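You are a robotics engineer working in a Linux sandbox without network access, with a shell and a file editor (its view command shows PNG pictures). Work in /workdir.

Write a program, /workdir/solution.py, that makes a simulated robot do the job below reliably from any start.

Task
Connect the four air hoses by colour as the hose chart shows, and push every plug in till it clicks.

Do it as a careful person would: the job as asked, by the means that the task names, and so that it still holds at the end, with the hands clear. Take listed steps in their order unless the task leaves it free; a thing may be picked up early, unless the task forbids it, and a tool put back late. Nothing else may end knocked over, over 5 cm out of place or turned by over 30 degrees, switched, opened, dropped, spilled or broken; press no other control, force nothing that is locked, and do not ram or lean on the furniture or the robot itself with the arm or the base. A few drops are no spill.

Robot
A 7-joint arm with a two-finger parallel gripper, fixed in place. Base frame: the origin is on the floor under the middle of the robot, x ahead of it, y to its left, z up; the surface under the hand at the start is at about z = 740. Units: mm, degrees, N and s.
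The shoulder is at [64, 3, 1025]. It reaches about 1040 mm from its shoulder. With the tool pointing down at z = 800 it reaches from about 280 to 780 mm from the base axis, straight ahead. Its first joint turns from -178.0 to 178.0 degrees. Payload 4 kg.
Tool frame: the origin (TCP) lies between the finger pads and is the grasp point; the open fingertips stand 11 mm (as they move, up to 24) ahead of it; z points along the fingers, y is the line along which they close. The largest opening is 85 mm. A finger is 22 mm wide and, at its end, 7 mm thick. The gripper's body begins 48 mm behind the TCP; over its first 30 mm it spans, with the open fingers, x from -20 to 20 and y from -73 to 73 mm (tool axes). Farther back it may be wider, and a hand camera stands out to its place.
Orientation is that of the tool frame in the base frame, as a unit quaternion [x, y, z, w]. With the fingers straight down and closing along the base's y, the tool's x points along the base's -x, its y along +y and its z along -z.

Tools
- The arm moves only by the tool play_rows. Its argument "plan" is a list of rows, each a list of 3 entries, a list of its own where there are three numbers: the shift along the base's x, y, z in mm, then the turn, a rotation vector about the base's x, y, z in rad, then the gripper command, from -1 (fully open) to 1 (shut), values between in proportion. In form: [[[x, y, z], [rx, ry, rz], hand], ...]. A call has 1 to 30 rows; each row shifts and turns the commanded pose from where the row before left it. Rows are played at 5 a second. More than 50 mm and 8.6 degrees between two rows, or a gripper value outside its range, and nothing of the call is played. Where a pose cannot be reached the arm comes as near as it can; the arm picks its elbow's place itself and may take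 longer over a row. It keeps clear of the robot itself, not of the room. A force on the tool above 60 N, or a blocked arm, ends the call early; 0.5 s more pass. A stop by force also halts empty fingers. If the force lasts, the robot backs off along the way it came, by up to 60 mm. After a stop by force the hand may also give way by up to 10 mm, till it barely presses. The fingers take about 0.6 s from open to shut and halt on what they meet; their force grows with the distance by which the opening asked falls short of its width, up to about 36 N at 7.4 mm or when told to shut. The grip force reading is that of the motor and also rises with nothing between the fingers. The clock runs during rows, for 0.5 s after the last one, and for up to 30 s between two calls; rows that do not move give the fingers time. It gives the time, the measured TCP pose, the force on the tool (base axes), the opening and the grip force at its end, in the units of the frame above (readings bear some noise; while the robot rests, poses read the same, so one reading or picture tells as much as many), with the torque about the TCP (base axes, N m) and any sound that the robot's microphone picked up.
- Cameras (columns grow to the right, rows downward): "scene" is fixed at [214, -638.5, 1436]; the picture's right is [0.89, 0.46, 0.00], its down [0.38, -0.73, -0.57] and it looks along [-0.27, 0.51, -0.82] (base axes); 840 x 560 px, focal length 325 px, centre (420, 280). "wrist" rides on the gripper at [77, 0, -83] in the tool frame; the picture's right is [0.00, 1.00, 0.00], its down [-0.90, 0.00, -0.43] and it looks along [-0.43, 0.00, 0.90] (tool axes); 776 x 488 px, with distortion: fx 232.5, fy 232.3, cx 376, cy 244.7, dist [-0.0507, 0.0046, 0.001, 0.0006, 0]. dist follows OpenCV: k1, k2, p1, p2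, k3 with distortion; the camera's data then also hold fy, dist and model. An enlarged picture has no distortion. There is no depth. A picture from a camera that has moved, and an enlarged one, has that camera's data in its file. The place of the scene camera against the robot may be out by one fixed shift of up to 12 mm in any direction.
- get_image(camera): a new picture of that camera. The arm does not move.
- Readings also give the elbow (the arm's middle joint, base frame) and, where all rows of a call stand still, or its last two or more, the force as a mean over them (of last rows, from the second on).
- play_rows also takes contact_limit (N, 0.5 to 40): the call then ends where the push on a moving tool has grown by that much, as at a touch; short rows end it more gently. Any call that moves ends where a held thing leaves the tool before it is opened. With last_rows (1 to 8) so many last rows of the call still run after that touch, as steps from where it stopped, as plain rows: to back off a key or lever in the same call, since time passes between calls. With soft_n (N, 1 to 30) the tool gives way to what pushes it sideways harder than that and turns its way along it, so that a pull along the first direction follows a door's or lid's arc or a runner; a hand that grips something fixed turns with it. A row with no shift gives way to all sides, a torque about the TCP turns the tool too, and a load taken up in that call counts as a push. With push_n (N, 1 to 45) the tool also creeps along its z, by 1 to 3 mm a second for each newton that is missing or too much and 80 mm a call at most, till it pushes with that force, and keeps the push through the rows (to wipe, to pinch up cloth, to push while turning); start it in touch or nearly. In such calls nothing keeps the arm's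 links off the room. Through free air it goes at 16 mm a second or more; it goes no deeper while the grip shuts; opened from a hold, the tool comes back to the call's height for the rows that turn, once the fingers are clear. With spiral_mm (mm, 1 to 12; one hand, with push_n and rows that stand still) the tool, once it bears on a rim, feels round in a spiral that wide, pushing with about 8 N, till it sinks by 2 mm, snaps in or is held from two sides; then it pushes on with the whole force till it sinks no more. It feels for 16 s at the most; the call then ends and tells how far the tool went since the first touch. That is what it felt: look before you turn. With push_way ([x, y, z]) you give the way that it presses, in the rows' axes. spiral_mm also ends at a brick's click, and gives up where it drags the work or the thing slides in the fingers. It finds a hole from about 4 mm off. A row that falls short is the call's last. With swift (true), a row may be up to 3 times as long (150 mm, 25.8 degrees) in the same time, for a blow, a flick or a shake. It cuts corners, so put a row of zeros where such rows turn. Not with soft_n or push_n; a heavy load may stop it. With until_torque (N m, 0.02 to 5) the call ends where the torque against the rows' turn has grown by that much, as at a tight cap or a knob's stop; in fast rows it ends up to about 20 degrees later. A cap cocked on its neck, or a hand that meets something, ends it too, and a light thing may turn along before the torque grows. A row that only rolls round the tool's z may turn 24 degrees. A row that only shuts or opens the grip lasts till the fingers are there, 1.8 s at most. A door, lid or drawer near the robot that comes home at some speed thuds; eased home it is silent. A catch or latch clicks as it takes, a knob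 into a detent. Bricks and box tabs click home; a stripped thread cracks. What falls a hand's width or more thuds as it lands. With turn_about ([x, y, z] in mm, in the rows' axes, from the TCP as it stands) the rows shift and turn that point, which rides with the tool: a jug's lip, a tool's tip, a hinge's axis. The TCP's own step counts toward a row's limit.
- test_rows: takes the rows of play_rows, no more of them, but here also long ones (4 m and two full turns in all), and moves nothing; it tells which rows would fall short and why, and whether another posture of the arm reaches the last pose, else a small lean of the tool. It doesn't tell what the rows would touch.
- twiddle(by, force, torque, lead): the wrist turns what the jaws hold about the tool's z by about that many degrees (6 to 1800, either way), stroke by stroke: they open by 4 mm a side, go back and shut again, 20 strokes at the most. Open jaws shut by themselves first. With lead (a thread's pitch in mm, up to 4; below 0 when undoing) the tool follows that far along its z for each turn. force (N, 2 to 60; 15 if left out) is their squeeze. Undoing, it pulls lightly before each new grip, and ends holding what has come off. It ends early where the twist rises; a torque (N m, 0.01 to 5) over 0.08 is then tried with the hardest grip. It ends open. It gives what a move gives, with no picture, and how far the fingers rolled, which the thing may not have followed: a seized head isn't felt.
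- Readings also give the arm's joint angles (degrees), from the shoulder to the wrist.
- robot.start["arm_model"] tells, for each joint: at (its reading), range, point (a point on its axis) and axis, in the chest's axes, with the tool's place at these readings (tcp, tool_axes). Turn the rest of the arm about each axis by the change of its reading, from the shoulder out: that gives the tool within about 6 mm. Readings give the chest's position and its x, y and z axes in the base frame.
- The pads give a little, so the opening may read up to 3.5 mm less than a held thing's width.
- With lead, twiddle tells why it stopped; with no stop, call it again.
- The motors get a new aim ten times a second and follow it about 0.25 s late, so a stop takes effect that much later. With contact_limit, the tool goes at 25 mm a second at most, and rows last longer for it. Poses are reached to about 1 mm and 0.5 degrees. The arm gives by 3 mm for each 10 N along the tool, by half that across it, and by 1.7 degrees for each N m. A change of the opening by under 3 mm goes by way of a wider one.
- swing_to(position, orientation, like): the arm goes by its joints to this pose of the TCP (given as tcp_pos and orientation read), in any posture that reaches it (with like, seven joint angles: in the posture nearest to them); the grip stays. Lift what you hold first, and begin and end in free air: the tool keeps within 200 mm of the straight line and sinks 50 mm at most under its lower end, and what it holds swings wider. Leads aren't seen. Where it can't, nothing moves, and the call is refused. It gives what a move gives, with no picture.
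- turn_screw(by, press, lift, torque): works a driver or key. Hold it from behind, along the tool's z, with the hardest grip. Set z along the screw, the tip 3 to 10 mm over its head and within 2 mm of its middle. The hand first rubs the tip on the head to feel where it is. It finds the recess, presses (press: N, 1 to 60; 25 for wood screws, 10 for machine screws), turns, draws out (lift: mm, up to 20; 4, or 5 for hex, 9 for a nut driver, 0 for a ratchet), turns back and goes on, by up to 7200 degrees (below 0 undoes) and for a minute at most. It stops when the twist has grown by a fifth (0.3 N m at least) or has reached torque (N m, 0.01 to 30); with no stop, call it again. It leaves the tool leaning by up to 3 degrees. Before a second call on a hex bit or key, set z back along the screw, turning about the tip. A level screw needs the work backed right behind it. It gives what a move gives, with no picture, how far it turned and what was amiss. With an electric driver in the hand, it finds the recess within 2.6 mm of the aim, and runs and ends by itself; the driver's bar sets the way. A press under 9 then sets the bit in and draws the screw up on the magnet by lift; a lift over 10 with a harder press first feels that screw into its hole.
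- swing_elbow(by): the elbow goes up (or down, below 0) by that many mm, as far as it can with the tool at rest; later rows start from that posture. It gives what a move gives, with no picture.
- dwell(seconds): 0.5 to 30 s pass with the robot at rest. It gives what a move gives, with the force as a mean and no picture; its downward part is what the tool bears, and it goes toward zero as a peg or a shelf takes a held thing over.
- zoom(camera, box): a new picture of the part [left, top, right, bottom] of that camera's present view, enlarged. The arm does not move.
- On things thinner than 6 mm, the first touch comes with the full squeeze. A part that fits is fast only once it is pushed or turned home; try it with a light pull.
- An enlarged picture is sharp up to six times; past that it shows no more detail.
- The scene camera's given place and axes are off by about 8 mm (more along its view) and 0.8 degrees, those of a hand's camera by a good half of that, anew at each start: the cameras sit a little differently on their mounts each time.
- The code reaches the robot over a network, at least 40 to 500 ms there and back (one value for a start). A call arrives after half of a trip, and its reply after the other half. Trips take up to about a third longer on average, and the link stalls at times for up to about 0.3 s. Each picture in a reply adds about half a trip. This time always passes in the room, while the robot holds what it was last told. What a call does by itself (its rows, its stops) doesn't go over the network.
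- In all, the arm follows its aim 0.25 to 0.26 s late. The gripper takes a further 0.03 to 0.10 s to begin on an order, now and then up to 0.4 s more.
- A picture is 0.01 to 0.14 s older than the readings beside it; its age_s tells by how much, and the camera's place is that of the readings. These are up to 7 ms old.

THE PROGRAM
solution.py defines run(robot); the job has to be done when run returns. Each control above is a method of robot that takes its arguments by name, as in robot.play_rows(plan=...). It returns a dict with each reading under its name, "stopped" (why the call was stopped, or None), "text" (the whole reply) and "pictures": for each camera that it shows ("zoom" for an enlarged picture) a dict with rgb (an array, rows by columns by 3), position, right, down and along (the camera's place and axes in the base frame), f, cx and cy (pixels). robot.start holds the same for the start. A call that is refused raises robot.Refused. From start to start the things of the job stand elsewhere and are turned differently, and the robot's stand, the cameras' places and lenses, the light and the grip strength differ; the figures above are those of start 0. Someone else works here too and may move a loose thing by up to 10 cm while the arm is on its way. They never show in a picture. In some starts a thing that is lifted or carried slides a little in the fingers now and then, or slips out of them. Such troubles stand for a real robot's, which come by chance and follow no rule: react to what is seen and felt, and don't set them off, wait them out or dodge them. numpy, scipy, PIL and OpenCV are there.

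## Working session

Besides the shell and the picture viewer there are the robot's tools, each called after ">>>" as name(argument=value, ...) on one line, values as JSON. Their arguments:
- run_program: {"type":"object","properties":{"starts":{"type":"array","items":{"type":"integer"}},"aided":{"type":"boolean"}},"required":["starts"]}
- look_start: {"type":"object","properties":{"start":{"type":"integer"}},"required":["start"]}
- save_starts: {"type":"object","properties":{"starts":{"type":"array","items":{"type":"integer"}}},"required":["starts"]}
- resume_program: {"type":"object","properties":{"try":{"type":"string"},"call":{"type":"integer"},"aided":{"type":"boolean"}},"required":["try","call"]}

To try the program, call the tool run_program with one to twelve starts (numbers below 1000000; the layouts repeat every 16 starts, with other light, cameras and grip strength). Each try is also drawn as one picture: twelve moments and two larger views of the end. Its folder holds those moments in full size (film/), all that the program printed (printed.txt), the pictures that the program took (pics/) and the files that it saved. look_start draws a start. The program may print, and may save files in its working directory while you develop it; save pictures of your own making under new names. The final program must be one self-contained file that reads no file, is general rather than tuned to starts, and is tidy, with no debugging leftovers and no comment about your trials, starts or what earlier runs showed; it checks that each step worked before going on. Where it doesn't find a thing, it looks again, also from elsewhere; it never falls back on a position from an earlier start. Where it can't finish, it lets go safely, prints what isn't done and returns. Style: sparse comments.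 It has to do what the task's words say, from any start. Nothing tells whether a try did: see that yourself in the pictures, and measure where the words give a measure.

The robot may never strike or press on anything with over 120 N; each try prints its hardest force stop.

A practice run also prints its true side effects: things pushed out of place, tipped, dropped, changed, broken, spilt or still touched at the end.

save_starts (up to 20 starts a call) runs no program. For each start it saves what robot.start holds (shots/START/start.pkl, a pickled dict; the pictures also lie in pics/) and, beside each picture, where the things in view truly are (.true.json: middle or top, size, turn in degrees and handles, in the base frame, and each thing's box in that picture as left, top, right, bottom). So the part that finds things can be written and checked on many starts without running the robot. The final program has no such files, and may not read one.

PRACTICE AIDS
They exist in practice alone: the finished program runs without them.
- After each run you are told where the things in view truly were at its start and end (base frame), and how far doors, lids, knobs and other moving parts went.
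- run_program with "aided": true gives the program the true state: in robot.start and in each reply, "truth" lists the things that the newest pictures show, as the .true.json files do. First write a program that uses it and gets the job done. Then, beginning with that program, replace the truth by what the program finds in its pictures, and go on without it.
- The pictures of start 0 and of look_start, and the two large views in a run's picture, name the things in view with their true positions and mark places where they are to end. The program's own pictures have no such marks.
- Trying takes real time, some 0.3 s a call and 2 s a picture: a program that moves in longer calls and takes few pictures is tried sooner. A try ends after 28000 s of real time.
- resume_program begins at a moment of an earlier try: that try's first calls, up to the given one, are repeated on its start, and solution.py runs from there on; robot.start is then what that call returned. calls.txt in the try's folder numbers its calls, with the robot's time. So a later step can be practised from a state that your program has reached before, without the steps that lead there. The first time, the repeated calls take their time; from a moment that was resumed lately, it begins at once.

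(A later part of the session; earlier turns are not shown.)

```bash
cd /workdir && cat src/d_sight.py
```

```text
def tint_map(rgb, colour, table):
    """Like colourness; black also takes in its grey glare, judged against the `table` pixels."""
    if colour != "black" or table.sum() < 50:
        return colourness(rgb, colour)
    ground, light = np.median(rgb[table], 0) + 8, rgb.astype(np.float32) + 8
    bluer = light[..., 2] / light[..., 0] * ground[0] / ground[2]
    glare = colourness(rgb, colour, 0.75 * ground.max()) * ramp(bluer, 1.06, 1.15)
    return np.maximum(colourness(rgb, colour, 0.47 * ground.max()), glare).astype(np.float32)


def plug_spots(view, colour, world, hide_blocks):
    """Rough plugs of this colour that the view shows, as if they lay on the table."""
    points = grid(flat(world.middle) + UP * (world.table + 8), world.right, world.back, 700, 420, 1.5)
    shown = view.sees(points, world.chart_boxes[:1] + world.boxes * hide_blocks)
    tint = tint_map(view.cut(points), colour, shown & (dist(points, world.middle) < 330))
    tint = np.where(shown, tint, np.float32(0.25 if colour == "black" else 0))
    x, y = np.meshgrid(np.arange(-15, 16) * 1.5, np.arange(15, -16, -1) * 1.5)
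    angles, scores = np.arange(0, 180, 15.), []
    for a in np.radians(angles):
        s, t = abs(x * np.cos(a) + y * np.sin(a)), abs(y * np.cos(a) - x * np.sin(a))
        inside = (s < 11) & (t < 6.5)
        around = ((s < 12) & (t > 10) & (t < 15)) | ((s > 15) & (s < 21) & (t < 9))
        kernel = inside / inside.sum() - 1.2 * around / around.sum()
        scores.append(cv2.filter2D(tint, -1, kernel.astype(np.float32)))
    score, angle = np.max(scores, 0), angles[np.argmax(scores, 0)]
    spots = []
    for r, c in zip(*peaks(score, 11, 0.33)):
        if all(dist(points[r, c], s.centre) > 12 for s in spots):
            spots.append(Plug(points[r, c], turn(UP, angle[r, c]) @ world.right, 0., score[r, c]))
    return spots


class Patch:
    """The part of a view round a plug, made ready for matching a model to it."""

    STEP, HALF = 0.25, 55.

    def __init__(self, view, centre, colour):
        self.eye, self.range = view.pos, dist(centre, view.pos)
        self.axes = frame(centre - view.pos, view.axes[:, 0])
        points = grid(centre, self.axes[:, 0], -self.axes[:, 1], self.HALF, self.HALF, self.STEP)
        rgb = view.cut(points)
        self.shown = cv2.erode(view.sees(points).astype(np.float32), np.ones((7, 7)))
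        self.tint = cv2.GaussianBlur(tint_map(rgb, colour, self.shown > 0), (0, 0), 0.8 / self.STEP)
        self.edges = []
        for blur in (1.1, 0.4):
            t = edge_tensor(rgb, blur / self.STEP)
            crest = cv2.dilate(t[..., 2], np.ones((int(3 * blur / self.STEP) | 1,) * 2))
            self.edges.append(t[..., :2] / (crest + (0.05 * self.STEP / blur) ** 2)[..., None])

    def locate(self, points):
        c = (points - self.eye) @ self.axes
        return (c[..., :2] * self.range / c[..., 2:] + self.HALF) / self.STEP

    def tint_match(self, centre, axis):
        side = unit(np.cross(axis, self.eye - centre))
        marks = np.array([(s, t, 1 / 9) for s in (-9, 0, 9) for t in (-5.5, 0, 5.5)]
                         + [(s, t, -1 / 10) for s in (-8, 0, 8) for t in (-11, 11)]
                         + [(s, t, -1 / 10) for s in (-18, 18) for t in (-6.5, 6.5)]
                         + [(s, 0, w) for s, w in ((-28, 0.15), (-33, 0.1), (30, -0.15), (35, -0.1))])
        uv = self.locate(centre[:, None] + marks[:, :1] * axis[:, None] + marks[:, 1:2] * side[:, None])
        shown = sample(self.shown, uv)
        return (sample(self.tint, uv) * shown + 0.4 * (1 - shown) * (marks[:, 2] > 0)) @ marks[:, 2]

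    def edge_match(self, centre, axis, roll, free, level, nose=True):
        sight = unit(self.eye - centre)[:, None]
        centre, axis = centre[:, None], axis[:, None]
        level_side = unit(np.cross(axis, free))
        a = np.radians(roll[:, None] + 60 * np.arange(6))[..., None]
        corner = np.cos(a) * level_side + np.sin(a) * np.cross(level_side, axis)
        following = np.roll(corner, -1, 1)
        front = np.sum((corner + following) * sight, -1) > 0
        towards = np.sum(axis * sight, -1)
        side = unit(np.cross(axis, sight))
        marks = []
        for s in (-9, -3, 3, 9):
            other = np.roll(front, 1, 1)
            marks.append((centre + s * axis + HEX_CORNER * corner, axis, (front ^ other) + 0.35 * (front & other)))
        for end in (-1, 1):
            other = end * towards > 0
            marks.append((centre + end * HEX_HALF * axis + HEX_CORNER * (corner + following) / 2,
                          following - corner, (front ^ other) + 0.7 * (front & other)))
        slant = np.sqrt(1 - towards ** 2) / np.maximum(abs(towards), 0.01)
        for tip, radius in [(FERRULE_END, FERRULE_RADIUS)] + [(NOSE_END, NOSE_RADIUS)] * nose:
            nearer, stem = tip * towards > 0, abs(tip) - HEX_HALF
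            for s, t in itertools.product((2, 6), (-1, 1)):
                marks.append((centre + (tip - s * np.sign(tip)) * axis + t * radius * side, axis,
                              0.7 * (nearer | ((stem - s) * slant > HEX_FLAT))))
            rim = np.cross(side, axis) * (radius * np.sign(-tip * towards))[..., None]
            marks.append((centre + tip * axis + rim, side, nearer | (stem * slant + radius > HEX_FLAT)))
        return self.agreement(marks, level)

    def align_on_port(self, top):
        """Move the camera so that a port's sleeve is where the picture shows it; returns how well it fits."""
        front = bearing(self.eye - top)
        shifts = grid(np.zeros(3), heading(front + 90), UP, 2, 2, 0.2).reshape(-1, 1, 3)
        rim, sides = heading(front + np.linspace(-60, 60, 7)), heading(front + np.array([-90, 90]))
        marks = [(top + shifts + radius * rim - UP * depth, np.cross(UP, rim), weight)
                 for radius, depth, weight in ((SLEEVE_RADIUS, SLEEVE_FOOT, 1.5), (COLLAR_RADIUS, COLLAR_FOOT, 0.5))]
        marks += [(top + shifts + SLEEVE_RADIUS * sides - UP * depth, UP, 1) for depth in (5, 8, 11)]
        fit = self.agreement(marks, 1)
        self.eye = self.eye - shifts[fit.argmax(), 0]
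        return fit.max()

    def agreement(self, marks, level):
        """How well the picture's edges follow the marks (places, directions, weights) of each candidate."""
        points = np.concatenate([m[0] for m in marks], 1)
        ways = np.concatenate([np.broadcast_to(m[1], m[0].shape) for m in marks], 1)
        weight = np.concatenate([np.broadcast_to(m[2], m[0].shape[:2]) for m in marks], 1)
        uv = self.locate(points)
        d = unit(self.locate(points + 0.1 * ways) - uv)
        t, shown = sample(self.edges[level], uv), sample(self.shown, uv)
        value = t[..., 0] * (d[..., 1] ** 2 - d[..., 0] ** 2) - 2 * t[..., 1] * d[..., 0] * d[..., 1]
        return np.sum((value * shown + 0.25 * (1 - shown)) * weight, 1) / weight.sum(1)


def climb(worth, spread, rounds, rng):
    """Search round zero for the highest worth, narrowing the spread round by round."""
    mean, cover = np.zeros(len(spread)), np.diag(np.square(spread))
    best, top = mean, -np.inf
    for _ in range(rounds):
        x = np.vstack([best, rng.multivariate_normal(mean, cover, 260)])
        value = worth(x)
        elite = x[np.argsort(-value)[:26]]
        best, top = elite[0], value.max()
        mean, cover = elite.mean(0), 0.75 * np.cov(elite.T) + 0.25 * cover
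    return best, top


def match_plug(patches, guess, spread):
    """Match the plug's model to the patches.

    `spread` is how far it may be off: along and across its axis, along the first line of sight
    (mm), in heading and in slope (degrees).
    """
    rng, ray = np.random.default_rng(0), unit(patches[0].eye - guess.centre)
    side = unit(np.cross(guess.free, guess.axis))

    def moved(x):
        centre = guess.centre + x[:, :3] @ np.array([guess.axis, side, ray])
        axis = unit(guess.axis + np.radians(x[:, 3:5]) @ np.array([side, np.cross(guess.axis, side)]))
        return centre, axis, guess.roll + x[:, 5]

    def worth(x, level, share):
        centre, axis, roll = moved(x)
        match = [p.edge_match(centre, axis, roll, guess.free, level) + share * p.tint_match(centre, axis) for p in patches]
        return np.mean(match, 0) / (1 + share) + 0.012 * np.cos(np.radians(6 * x[:, 5]))

    best = climb(lambda x: worth(x, 0, 1), [*spread, 25], 9, rng)[0]
    x = best + np.array([[0, t, 0, 0, 0, roll] for t in np.linspace(-1, 1, 21) * spread[1] for roll in range(-30, 30, 5)])
    best = x[worth(x, 1, 0.3).argmax()]
    more, score = climb(lambda x: worth(best + x, 1, 0.3), [*np.minimum(spread, [0.5, 0.4, 1.5, 2, 4]), 6], 8, rng)
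    return Plug(*(v[0] for v in moved((best + more)[None])), score, guess.free)


def fit_plug(views, spot, colour, world):
    """The plug at a spot, lying on the table or, if the views show so, raised above it."""
    patches = [Patch(view, spot.centre, colour) for view in views]
    ray = patches[0].eye - spot.centre
    ray /= ray[2]
    low = spot.centre + ray * (world.table + HEX_FLAT - spot.centre[2])
    ends = [Plug(low, sign * unit(flat(spot.axis))) for sign in (1, -1)]
    lying = max((match_plug(patches, end, (3, 3, 0, 12, 0)) for end in ends), key=lambda p: p.score)
    if len(views) == 1:
        return lying
    tries = [(patches, lying._replace(centre=lying.centre + 2 * ray))]
    if lying.score < SURE:
        tries += [(patches, Plug(lying.centre + 6 * ray, unit(sign * lying.axis - 0.35 * UP))) for sign in (1, -1)]
        centres = low + np.arange(4, 150, 1.5)[:, None] * ray
        shown = [sample(tint_map(v.rgb, colour, v.unhidden() > 0), v.project(centres[:, None] + np.linspace(
            -7, 7, 5)[:, None] * spot.axis)).mean(1) for v in views[1:]]
        centre = centres[ndimage.gaussian_filter1d(np.mean(shown, 0), 2).argmax()]
        patches = [Patch(view, centre, colour) for view in views]
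        tries += [(patches, Plug(centre, unit(end.axis + slope * UP))) for end in ends for slope in (0, -0.7, 0.7)]
    raised = max((match_plug(*args, (2, 2, 4, 8, 14)) for args in tries), key=lambda p: p.score)
    higher = raised.centre[2] > world.table + HEX_FLAT + (4 if lying.score >= SURE else 1.5)
    return raised if higher and raised.score > lying.score + 0.03 else lying


def plug_rise(patches, top):
    """How far a plug in a port stands above its seat, and how well the patches show that."""
    def worth(x):
        axis = unit(np.column_stack([np.radians(x[:, 1:3]), -np.ones(len(x))]))
        centre = top + flat(x[:, [4, 5, 5]]) - axis * (SEATED + x[:, :1])
        return np.mean([p.edge_match(centre, axis, x[:, 3], heading(0.), 1, False) for p in patches], 0)

    leans = np.linspace(-4, 4, 5)
    x = np.array(list(itertools.product(np.arange(-1, 4.5, 0.5), leans, leans, range(0, 60, 6), [0], [0])))
    best = x[worth(x).argmax()]
    more, score = climb(lambda x: worth(best + x), [0.3, 1, 1, 3, 0.4, 0.4], 6, np.random.default_rng(0))
    return best[0] + more[0], score


def hose_beside(view, plug, opening):
    """Whether a hose lies so close beside a plug that the fingers would close on both."""
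    across = unit(np.cross(plug.free, plug.axis))
    points = grid(plug.centre - 4 * (plug.axis + UP), plug.axis, across, 14, 30, 0.5)
    rgb, shown, aside = view.cut(points), view.sees(points), (points - plug.centre) @ across
    tinted = (np.max([excess(rgb, c) for c in COLOURS[:3]], 0) > 0.4) | (tint_map(rgb, "black", shown) > 0.6)
    hose = ndimage.binary_opening(tinted & shown & (abs(aside) > 9.5), np.ones((7, 7)))
    return np.sum(hose & (abs(aside) < opening / 2 - 1)) > 60


def hose_mask(view, colour):
    """The pixels that show a hose of this colour."""
    disc = cv2.getStructuringElement(cv2.MORPH_ELLIPSE, (15, 15))
    if colour == "black":
        light = view.rgb.max(2).astype(np.float32) + 8
        tinted = np.max([excess(view.rgb, c) for c in COLOURS[:3]], 0) > 0.17
        return (light < 0.66 * cv2.morphologyEx(light, cv2.MORPH_CLOSE, disc)) & ~tinted & (light < 125)
    more = cv2.GaussianBlur(excess(view.rgb, colour), (0, 0), 0.6)
    return (more > 0.1) & (cv2.morphologyEx(more, cv2.MORPH_TOPHAT, disc) > 0.11)


def trace_hose(views, colour, world):
    """Points in space at which the views agree on a hose of this colour."""
    masks = [hose_mask(view, colour) for view in views]
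    clear = [view.unhidden(world.chart_boxes[:1]) for view in views]
    apart = [cv2.distanceTransform((~mask).astype(np.uint8), cv2.DIST_L2, 3) for mask in masks]
    heights, found = world.table + np.arange(2, 330, 2.), [np.zeros((0, 3))]
    for i, view in enumerate(views):
        inside = cv2.distanceTransform((masks[i] & (clear[i] > 0)).astype(np.uint8), cv2.DIST_L2, 3)
        rows, cols = np.nonzero((inside > 0) & (inside >= cv2.dilate(inside, np.ones((3, 3))) - 0.4))
        rays = view.rays(np.column_stack([cols, rows]))
        rays = rays[rays[:, 2] < -0.3][::1 + len(rows) // 5000]
        if not len(rays):
            continue
        points = view.pos + rays[:, None] * ((heights - view.pos[2]) / rays[:, 2:])[..., None]
        misfit, witnesses = np.zeros(points.shape[:2]), 0
        for j in set(range(len(views))) - {i}:
            uv = views[j].project(points)
            shown = (sample(clear[j], uv) > 0) & (views[j].depth(points) > 60)
            misfit += np.where(shown, np.minimum(sample(apart[j], uv), 6), 1.4)
            witnesses = witnesses + shown
        misfit += 9 * (witnesses == 0) + (heights > world.table + 8) * 0.7 + (heights - world.table) / 900
        points = points[np.arange(len(points)), misfit.argmin(1)]
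        sure = np.take_along_axis(witnesses, misfit.argmin(1)[:, None], 1)[:, 0] > 1
        found.append(points[(misfit.min(1) < 2.6) & (sure | (points[:, 2] < world.table + 8))])
    points = np.vstack(found)
    points = points[dist(flat(points), flat(world.middle)) < 650]
    solid = world.gap(np.column_stack([points, np.zeros(len(points))]), table=False)
    points = points[solid > (9 if colour == "black" else 0)]
    if not len(points):
        return points
    tree = cKDTree(points)
    _, part = connected_components(tree.sparse_distance_matrix(tree, 10), directed=False)
    parts = [points[part == k] for k in np.flatnonzero(np.bincount(part) >= 8)]
    parts = [p for p in parts if p[:, 2].min() < world.table + 125]
    if colour == "black":
        parts = [p for p in parts if p[:, 2].min() < world.table + 12 or np.ptp(p, axis=0).max() > 45]
    return np.vstack([points[:0]] + parts)


def hose_line(points, start):
    """The course of a traced hose from one of its ends, in steps of 5 mm."""
    nodes = np.vstack([start, np.unique(np.round(points / 4), axis=0) * 4])
    hops = dist(nodes[:, None], nodes)
    cost, before = dijkstra(hops * (1 + hops / 12) * (hops < 75), indices=0, return_predecessors=True)
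    length, shown = np.zeros(len(nodes)), np.zeros(len(nodes))
    for i in np.argsort(cost)[1:np.isfinite(cost).sum()]:
        hop = hops[i, before[i]]
        length[i], shown[i] = length[before[i]] + hop, shown[before[i]] + min(hop, 20 - 0.5 * hop)
    path = [int(np.argmax(shown * (length < 520)))]
    while path[-1]:
        path.append(before[path[-1]])
    marks = np.arange(0, length[path[0]] + 1, 5.)
    line = np.column_stack([np.interp(marks, length[path[::-1]], x) for x in nodes[path[::-1]].T])
    return ndimage.gaussian_filter1d(line, 1.2, axis=0, mode="nearest")


def hose_holds(line, points, world):
    """Places to take hold of a hose whose line begins at its loose plug."""
    holds = []
    for i in (5, 8, 11, 14, 18, 22, 27, 32, 38, 44):
        if i + 3 < len(line) and np.sum(dist(points, line[i]) < 7) >= 4:
            axis, floor = unit(line[i - 3] - line[i + 3]), world.floor_under(line[i], 16)
            if line[i, 2] < floor + 9:
                axis = unit(flat(axis))
            if abs(axis[2]) < 0.8 and line[i, 2] > floor - 4:
                centre = np.r_[line[i, :2], max(line[i, 2] - 6, floor + 6.8)]
                holds.append(Plug(centre, axis, lead=5. * i - FERRULE_END))
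    return holds
```

```bash
cd /workdir && cat src/e_plan.py
```

```text
def holding(lean, flip, back):
    """A plug in the tool frame: its middle and axes (free side, across, nose).

    With `lean` 0 the fingers come square to its axis; with 55 they come from over its tail.
    `flip` says on which side the camera is, `back` how much nearer to the tail they grip.
    """
    s, c = np.sin(np.radians(lean)), np.cos(np.radians(lean))
    nose, free = np.array([flip * c, 0, s]), np.array([flip * s, 0, -c])
    depth = FINGER_TIP * c + FINGER_HALF * abs(s) - 6
    return Pose((16 * s + back) * nose - depth * free, frame(nose, free))


def tool_for(hold, centre, axes):
    R = axes @ hold.R.T
    return Pose(centre - R @ hold.p, R)


def axes_of(plug):
    return frame(plug.axis, plug.free)


def twisting(deg):
    """The cost of turning a held end by so much more than suits its hose."""
    return (deg / 80) ** 2


def taut_height(place, anchor):
    return anchor[2] + np.sqrt(np.maximum(TAUT ** 2 - dist(flat(place), flat(anchor)) ** 2, 0))


class Planner:
    """Chooses grips and ways; costs are about 1 for each thing that is a bit awkward."""

    # A plug for a port is gripped so far back that the fingers clear the port's rim.
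    GRIPS = [(lean, flip, back) for lean, back in ((55, 0), (45, 2.5), (35, 4.5), (22, 4), (10, 3.5))
             for flip in (1, -1)]
    LOOSE_GRIPS = list(itertools.product((50, 30, 0, -25, -45), (1, -1), (0, 6, -4)))
    HOSE_GRIPS = list(itertools.product((0, 25, -25), (1, -1), (0,)))

    def __init__(self, mover):
        self.mover, self.world = mover, mover.world
        self.failed, self.jammed, self.laid, self.hemmed = [], [], [], []

    def failures_near(self, place, reach):
        return sum(dist(centre, place) < reach for centre, _ in self.failed)

    def is_hemmed(self, plug):
        return any(dist(centre, plug.centre) < 8 for centre in self.hemmed)

    def crowding(self, balls):
        """How deep the spheres press into hoses."""
        depth = np.maximum(6 - self.world.hose_gap(balls), 0)
        return np.sqrt(depth.max()) * 0.5 + depth.max(-1).mean() / 12

    def awkwardness(self, *poses):
        return np.mean([self.mover.postures(pose)[1].min(initial=np.inf) for pose in poses])

    def pick_cost(self, hold, opening, plug):
        world, pose = self.world, tool_for(hold, plug.centre, axes_of(plug))
        way = placed(hand_model(opening), pose) + np.outer([0, 15, 35, 70], [0, 0, 1, 0])[:, None]
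        slack = 0 if plug.lead else np.clip(HEX_FLAT + 1 - world.room_at(plug.centre), 0, 4)
        room, height = world.gap(way, table=False) + slack, way[..., 2] - way[..., 3] - world.table
        pads, rest = room[:, :N_TIPS].min(), min(room[:, N_TIPS:].min(), height[:, N_TIPS:].min())
        if pads < 0.5 or rest < 2.5 or height.min() < -1.5:
            return np.inf
        closing = np.array([placed(hand_model(w)[:N_TIPS], pose) for w in np.linspace(8, opening, 4)])
        pinch = 7 * ramp(world.hose_gap(closing).min(), 4, 1)
        tight = 2 * ramp(pads, 4, 0.5) + 2 * ramp(rest, 8, 2.5)
        return pinch + tight + self.crowding(way[:, N_TIPS:]) + self.awkwardness(pose, shifted(pose, 30 * UP))

    def picks(self, colour, plug, grips):
        """(cost, hold, opening) for each of the grips in which the plug can be taken."""
        self.world.mind_hoses(colour, plug)
        found = {}
        for grip in grips:
            hold = holding(*grip)
            cost, opening = min((self.pick_cost(hold, w, plug) + (28 - w) / 6, w) for w in (28, 22))
            cost += sum(1 + 2 * (angle_between(nose, hold.R[:, 2]) < 15)
                        for centre, nose in self.failed if dist(centre, plug.centre) < 15)
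            if np.isfinite(cost):
                found[grip] = cost + 8 * self.is_hemmed(plug), hold, opening
        return found

    def seat(self, hold, name, yaw):
        return tool_for(hold, self.world.ports[name] + SEATED * UP, aimed(yaw, 0))

    def seat_cost(self, hold, name, yaw):
        pose = self.seat(hold, name, yaw)
        way = [shifted(pose, by) for by in (0, 25 * UP, 55 * UP, -20 * pose.R[:, 2], -40 * pose.R[:, 2])]
        hand = placed(hand_model(26), stacked(way))
        room = self.world.gap(hand, skip=name).min()
        if room < 6:
            return np.inf
        tried = sum(2 * ramp(abs(wrap(yaw - before)), 50, 10) for port, before in self.jammed if port == name)
        return 2 * ramp(room, 13, 6) + tried + self.crowding(hand) + self.awkwardness(way[0], way[2], way[4])

    def seats(self, colour, name):
        """For each grip, (cost, yaw) of the ways to put a plug into a port."""
        self.world.mind_hoses(colour)
        found = {}
        for grip in self.GRIPS:
            costs = [(self.seat_cost(holding(*grip), name, yaw) + (55 - grip[0]) / 22, yaw)
                     for yaw in np.arange(0, 360, 10.)]
            found[grip] = sorted(c for c in costs if np.isfinite(c[0]))
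        return found

    def way_up(self, pose, height, upright, first):
        """Poses that lead out by `first` and up to a height, with the tool turning upright or not."""
        (yaw, tilt), low = aim_of(pose.R), pose.p + first
        rise = max(height - low[2], 10)
        return [Pose(low, pose.R)] + [
            self.mover.arm.reachable(Pose(low + UP * rise * t, aimed(yaw, tilt * (1 - upright * t))))
            for t in steps(max(rise, 3 * abs(tilt) * upright))]

    def way_across(self, a, b, swing, anchor):
        """Poses from a to b; past an anchor they rise to keep its hose taut, and turn with it."""
        t = np.linspace(0, 1, 200)
        yaw, tilt = aim_of(a.R)
        course = np.column_stack([np.linspace(a.p, b.p, 200), yaw + swing * t, tilt + (aim_of(b.R)[1] - tilt) * t])
        if anchor is not None:
            around = np.degrees(np.unwrap(np.radians(bearing(course[:, :3] - anchor))))
            course[:, 2] = np.maximum(course[:, 2], taut_height(course[:, :3], anchor))
            course[:, 3] += around - np.linspace(around[0], around[-1], 200)
        change = np.diff(course, axis=0)
        gone = np.r_[0, np.cumsum(np.maximum(dist(change[:, :3], 0), 3 * abs(change[:, 3:]).sum(1)))]
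        picked = np.column_stack([np.interp(gone[-1] * steps(gone[-1]), gone, x) for x in course.T])
        return [self.mover.arm.reachable(Pose(row[:3], aimed(*row[3:]))) for row in picked]

    def departures(self, plug):
        """(cost, shift) of the ways to start along the table before a held end is lifted."""
        world = self.world
        if plug.lead:
            costs = (0, 0.4, 1.2)[::-1 if self.failures_near(plug.centre, 130) % 2 else 1]
            return [(cost, world.outward(plug.centre) * far + 14 * UP) for cost, far in zip(costs, (110, 60, 0))]
        # A nose that may lie under something is drawn back first.
        return [(0, -15 * plug.axis * (world.room_at(plug.centre + NOSE_END * plug.axis) < 6))]

    def variants(self, move, start, anchor):
        """The ways to try for a move, the cheapest first."""
        extra = wrap(aim_of(move.end.R)[0] - aim_of(start.R)[0] - move.easy)
        extras = [extra] + [extra - 360 * np.sign(extra)] * int(abs(extra) > 120)
        if move.port is None:
            heights = [(abs(rise - 0.5 * move.plug.lead) / 150, rise, None) for rise in (30, 70, 120, 180)]
        else:
            heights = [(rise / 150 + 2 * (anchor is not None), rise, None) for rise in (100, 135, 175, 220)]
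            heights += [(rise / 150, rise, anchor) for rise in (100, 175, 220) if anchor is not None]
        found = [(high + twisting(x) + leave + 0.1 * (1 - a + b) + 0.5 * side, rise, taut, x + move.easy, first, a, b, side)
                 for (high, rise, taut), x, (leave, first), a, b, side in itertools.product(
                     heights, extras, self.departures(move.plug), (1, 0), (0, 1), (0, 1) if move.port else (0,))]
        return sorted(found, key=lambda variant: variant[0])

    def carry(self, colour, move, worst):
        """The best Way for a move that costs less than `worst`, or None."""
        world, plug, end, best = self.world, move.plug, move.end, None
        world.mind_hoses(colour)
        anchor, start = world.anchor(colour), tool_for(move.hold, plug.centre, axes_of(plug))
        model = np.vstack([hand_model(16), plug_model(move.hold.p, move.hold.R[:, 2])])
        aside = (end.R @ move.hold.R)[:, 0] * 60 - 18 * UP
        for cost, rise, taut, swing, first, upright_a, upright_b, side in self.variants(move, start, anchor):
            if cost + 0.8 > worst:
                break
            tops = [max(world.middle[2] + rise, 0 if taut is None else taut_height(pose.p, taut)) for pose in (start, end)]
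            slide = between(start, shifted(start, first + 4 * UP))
            up = self.way_up(start, tops[0], upright_a, 30 * UP + first)
            down = self.way_up(end, tops[1], upright_b, 30 * UP + side * aside)[::-1]
            poses = up + self.way_across(up[-1], down[0], swing, taut) + down[1:] + [shifted(end, 12 * UP)] * side
            if len(slide) > 1 and world.gap(placed(model, stacked(slide)), table=False).min() < 2:
                continue
            balls = placed(model, stacked(poses))
            room = world.gap(balls).min(1)
            if (room < np.minimum(12, min(room[0], room[-1]) - 1)).any():
                continue
            if anchor is not None:
                stretch = dist(balls[:, -1, :3], anchor).max()
                if stretch > max(TETHER - 0.8 * plug.lead, dist(plug.centre + 30 * UP, anchor) + 8):
                    continue
            cost += 2 * self.crowding(balls[len(up) - 1:-1] + [0, 0, 0, 8]) + ramp(room[1:-1].min(), 30, 12)
            poses = [*slide, *poses, end]
            run = cost + 0.8 < worst and self.mover.track(poses, self.mover.joints, 0.3)
            if run and cost + run[1] / 4 < worst:
                above = self.way_up(start, world.middle[2] + min(rise, 135), upright_a, 30 * UP)
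                rising = self.mover.track(above, run[0][0], 6)
                if rising:
                    worst = cost + run[1] / 4
                    best = Way(worst, poses, run[0], (above[::-1], rising[0][::-1]))
        return best

    def best_move(self, colour, moves):
        best = None
        for k, move in enumerate(sorted(moves, key=lambda m: m.cost + m.twist)[:40]):
            if best and (move.cost + move.twist + 1.2 > best.cost or k > 12):
                break
            way = self.carry(colour, move, best.cost - move.cost if best else np.inf)
            if way:
                best = move._replace(cost=move.cost + way.cost, way=way)
        return best

    def way_to_seated(self, name):
        """The best Way from free air to a grip on the plug in a port."""
        world, found = self.world, []
        world.mind_hoses(world.seated[name], Plug(world.ports[name] + SEATED * UP, -UP))
        height = world.top_near(world.ports[name], 250) + 50
        grips = sorted((self.seat_cost(holding(*grip), name, yaw), grip, yaw)
                       for grip in self.GRIPS for yaw in np.arange(0, 360, 10.))
        for (cost, grip, yaw), upright in itertools.product(grips[:30], (0, 1)):
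            pose = self.seat(holding(*grip), name, yaw)
            poses = self.way_up(pose, height, upright, -40 * pose.R[:, 2])[::-1] + [pose]
            hand = placed(hand_model(26), stacked(poses))
            run = np.isfinite(cost) and world.gap(hand, skip=name).min() > 5 and self.mover.track(poses, self.mover.joints, 0.3)
            if run:
                found.append(Way(cost + 3 * self.crowding(hand + [0, 0, 0, 6]) + run[1] / 4, poses, run[0], None))
        if not found:
            raise Trouble(f"the plug in port {name} cannot be reached")
        return min(found, key=lambda way: way.cost)

    def inner_side(self, colour, plug, others):
        """The level direction from a plug towards the other leg of its hose, or None."""
        across = np.cross(UP, plug.axis)
        points = [other.centre for other in others] or self.world.traces[colour]
        return across * np.sign(across @ (np.mean(points, 0) - plug.centre)) if len(points) else None

    def unwinding(self, colour, plug, place):
        """The turn about the upright after which a plug, brought to a place, points away from its anchor."""
        anchor, points = self.world.anchor(colour), self.world.traces[colour]
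        away = bearing(plug.centre - anchor)
        turn_round = wrap(away - bearing(plug.axis))
        if abs(turn_round) > 120 and len(points):
            side = np.sign(np.cross(anchor - plug.centre, points.mean(0) - plug.centre)[2])
            turn_round -= 360 * side * (np.sign(turn_round) == side)
        return turn_round + wrap(bearing(place - anchor) - away)

    def easy_swing(self, colour, plug, others, names):
        """The turn about the upright that suits the hose as the plug goes to the first of the free ports."""
        ports = [self.world.ports[name] for name in names]
        if len(ports) == 1:
            return self.unwinding(colour, plug, ports[0])
        # The hose's bend is to face the second port, and a little the side where its other end lies.
        inner = self.inner_side(colour, plug, others)
        facing = unit(ports[1] - ports[0]) + 0.6 * self.world.outward(plug.centre)
        return 0. if inner is None else wrap(bearing(facing) - bearing(inner))

    def direct(self, colour, plugs, names, seats):
        """The best way to take a plug and put it straight into the first port, or None; and what the port alone costs."""
        moves, least = [], np.inf
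        for plug in plugs:
            others = [p for p in plugs if p is not plug]
            easy = self.easy_swing(colour, plug, others, names)
            left = sum(5 * ramp(self.world.room_at(p.centre), IN_THE_OPEN, 30) for p in others)
            picks = self.picks(colour, plug, self.GRIPS)
            for grip, ways in seats.items():
                ranked = sorted([(more, twisting(wrap(yaw - bearing(plug.axis) - easy)), yaw) for more, yaw in ways],
                                key=lambda way: way[0] + way[1])
                for k, (more, twist, yaw) in enumerate(ranked[:9:2]):
                    least = min(least, more + twist)
                    if grip in picks:
                        cost, hold, opening = picks[grip]
                        end = shifted(self.seat(hold, names[0], yaw), HOVER * UP)
                        moves.append(Move(cost + more + left + k / 20, plug, hold, opening, end, easy, twist, names[0]))
        return self.best_move(colour, moves), least

    def crosses(self, colour, line):
        """Whether a line passes over a hose of another colour that has a loose end."""
        loose = [p for c, p in self.world.traces.items() if c != colour and len(p)
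                 and list(self.world.seated.values()).count(c) < 2]
        return bool(loose) and cKDTree(flat(np.vstack(loose))).query(flat(line))[0].min() < 14

    def resting_places(self, colour, plug, others, port, seats):
        """(cost, plug) of places beside the blocks from which a plug goes easily into a port."""
        world, places = self.world, []
        world.mind_hoses(colour)
        anchor = world.anchor(colour)
        own_side = world.outward(np.mean([p.centre for p in (plug, *others)], 0))
        for u, v in itertools.product((-390, -350, -310, -270, -230, 230, 270, 310, 350, 390), range(-140, 141, 40)):
            centre = flat(world.middle) + world.right * u + world.back * v + UP * (world.table + HEX_FLAT)
            cost = dist(centre, plug.centre) / 150 + 4 * ramp(world.room_at(centre), IN_THE_OPEN + 15, 55)
            if anchor is None:
                cost += 15 * (world.outward(centre) @ own_side < 0)
                cost += 1.5 * self.crosses(colour, np.linspace(plug.centre, centre, 30))
            else:
                if dist(centre, anchor) > TETHER - 35:
                    continue
                cost += 3 * self.crosses(colour, np.linspace(anchor, centre, 30)[6:])
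                cost += 2 * ramp(dist(centre, anchor), 240, 120) + angle_between(flat(port - anchor), flat(centre - anchor)) / 120
            for other in others:
                cost += 4 * ramp((centre - other.centre) @ self.inner_side(colour, other, [plug]), 45, 0)
            for way in heading(np.arange(0, 360, 30.)):
                around = np.array([[*(centre + s * way), 0] for s in (-60, -30, 0, 30)])
                more = 3 * ramp(world.hose_gap(around).min(), 40, 10)
                more += angle_between(way, flat(plug.axis)) / (60 if anchor is None else 200)
                more += sum(2 * ramp(dist(centre, tried.centre), 90, 40) * ramp(angle_between(way, tried.axis), 70, 30)
                            for tried in self.laid)
                if anchor is not None:
                    more += angle_between(way, flat(centre - anchor)) / 40
                if world.gap(around, table=False).min() > 25:
                    places.append((cost + more, Plug(centre, way)))
        ease = {grip: ways[0][0] for grip, ways in seats.items() if ways}
        grips, rated = sorted(ease, key=ease.get)[:7], []
        for cost, place in sorted(places, key=lambda p: p[0])[:60]:
            askew = [place._replace(axis=turn(UP, off) @ place.axis) for off in (-12, 12)]
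            later = min([ease[grip] + max(self.pick_cost(holding(*grip), 28, p) for p in askew) for grip in grips],
                        default=0)
            rated.append((cost + min(later, 12), place))
            if len(rated) >= 20 and min(r[0] for r in rated) < cost + 4:
                break
        rated.sort(key=lambda p: p[0])
        return [(cost - rated[0][0], place) for cost, place in rated[:8]]

    def shift(self, colour, holds, places):
        """The best way to take a plug, or its hose, and lay it at one of the places, or None."""
        moves = []
        for plug in holds:
            picks = self.picks(colour, plug, self.HOSE_GRIPS if plug.lead else self.LOOSE_GRIPS)
            picks = [(cost + abs(lean) / 60 + abs(back) / 4 + plug.lead / 50, hold, opening)
                     for (lean, _, back), (cost, hold, opening) in picks.items()]
            self.world.mind_hoses(colour)
            for (cost, hold, opening), (more, place) in itertools.product(
                    sorted(picks, key=lambda p: p[0])[:6], places):
                place = place._replace(centre=place.centre - 0.7 * plug.lead * place.axis)
                more += self.pick_cost(hold, 26, place)
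                anchor, easy = self.world.anchor(colour), wrap(bearing(place.axis) - bearing(plug.axis))
                if anchor is not None:
                    easy = self.unwinding(colour, plug, place.centre) + wrap(bearing(place.axis) - bearing(place.centre - anchor))
                if np.isfinite(more):
                    end = tool_for(hold, place.centre + 10 * UP, axes_of(place))
                    moves.append(Move(cost + more + abs(easy) / 150, plug, hold, opening, end, easy))
        return self.best_move(colour, moves)
```

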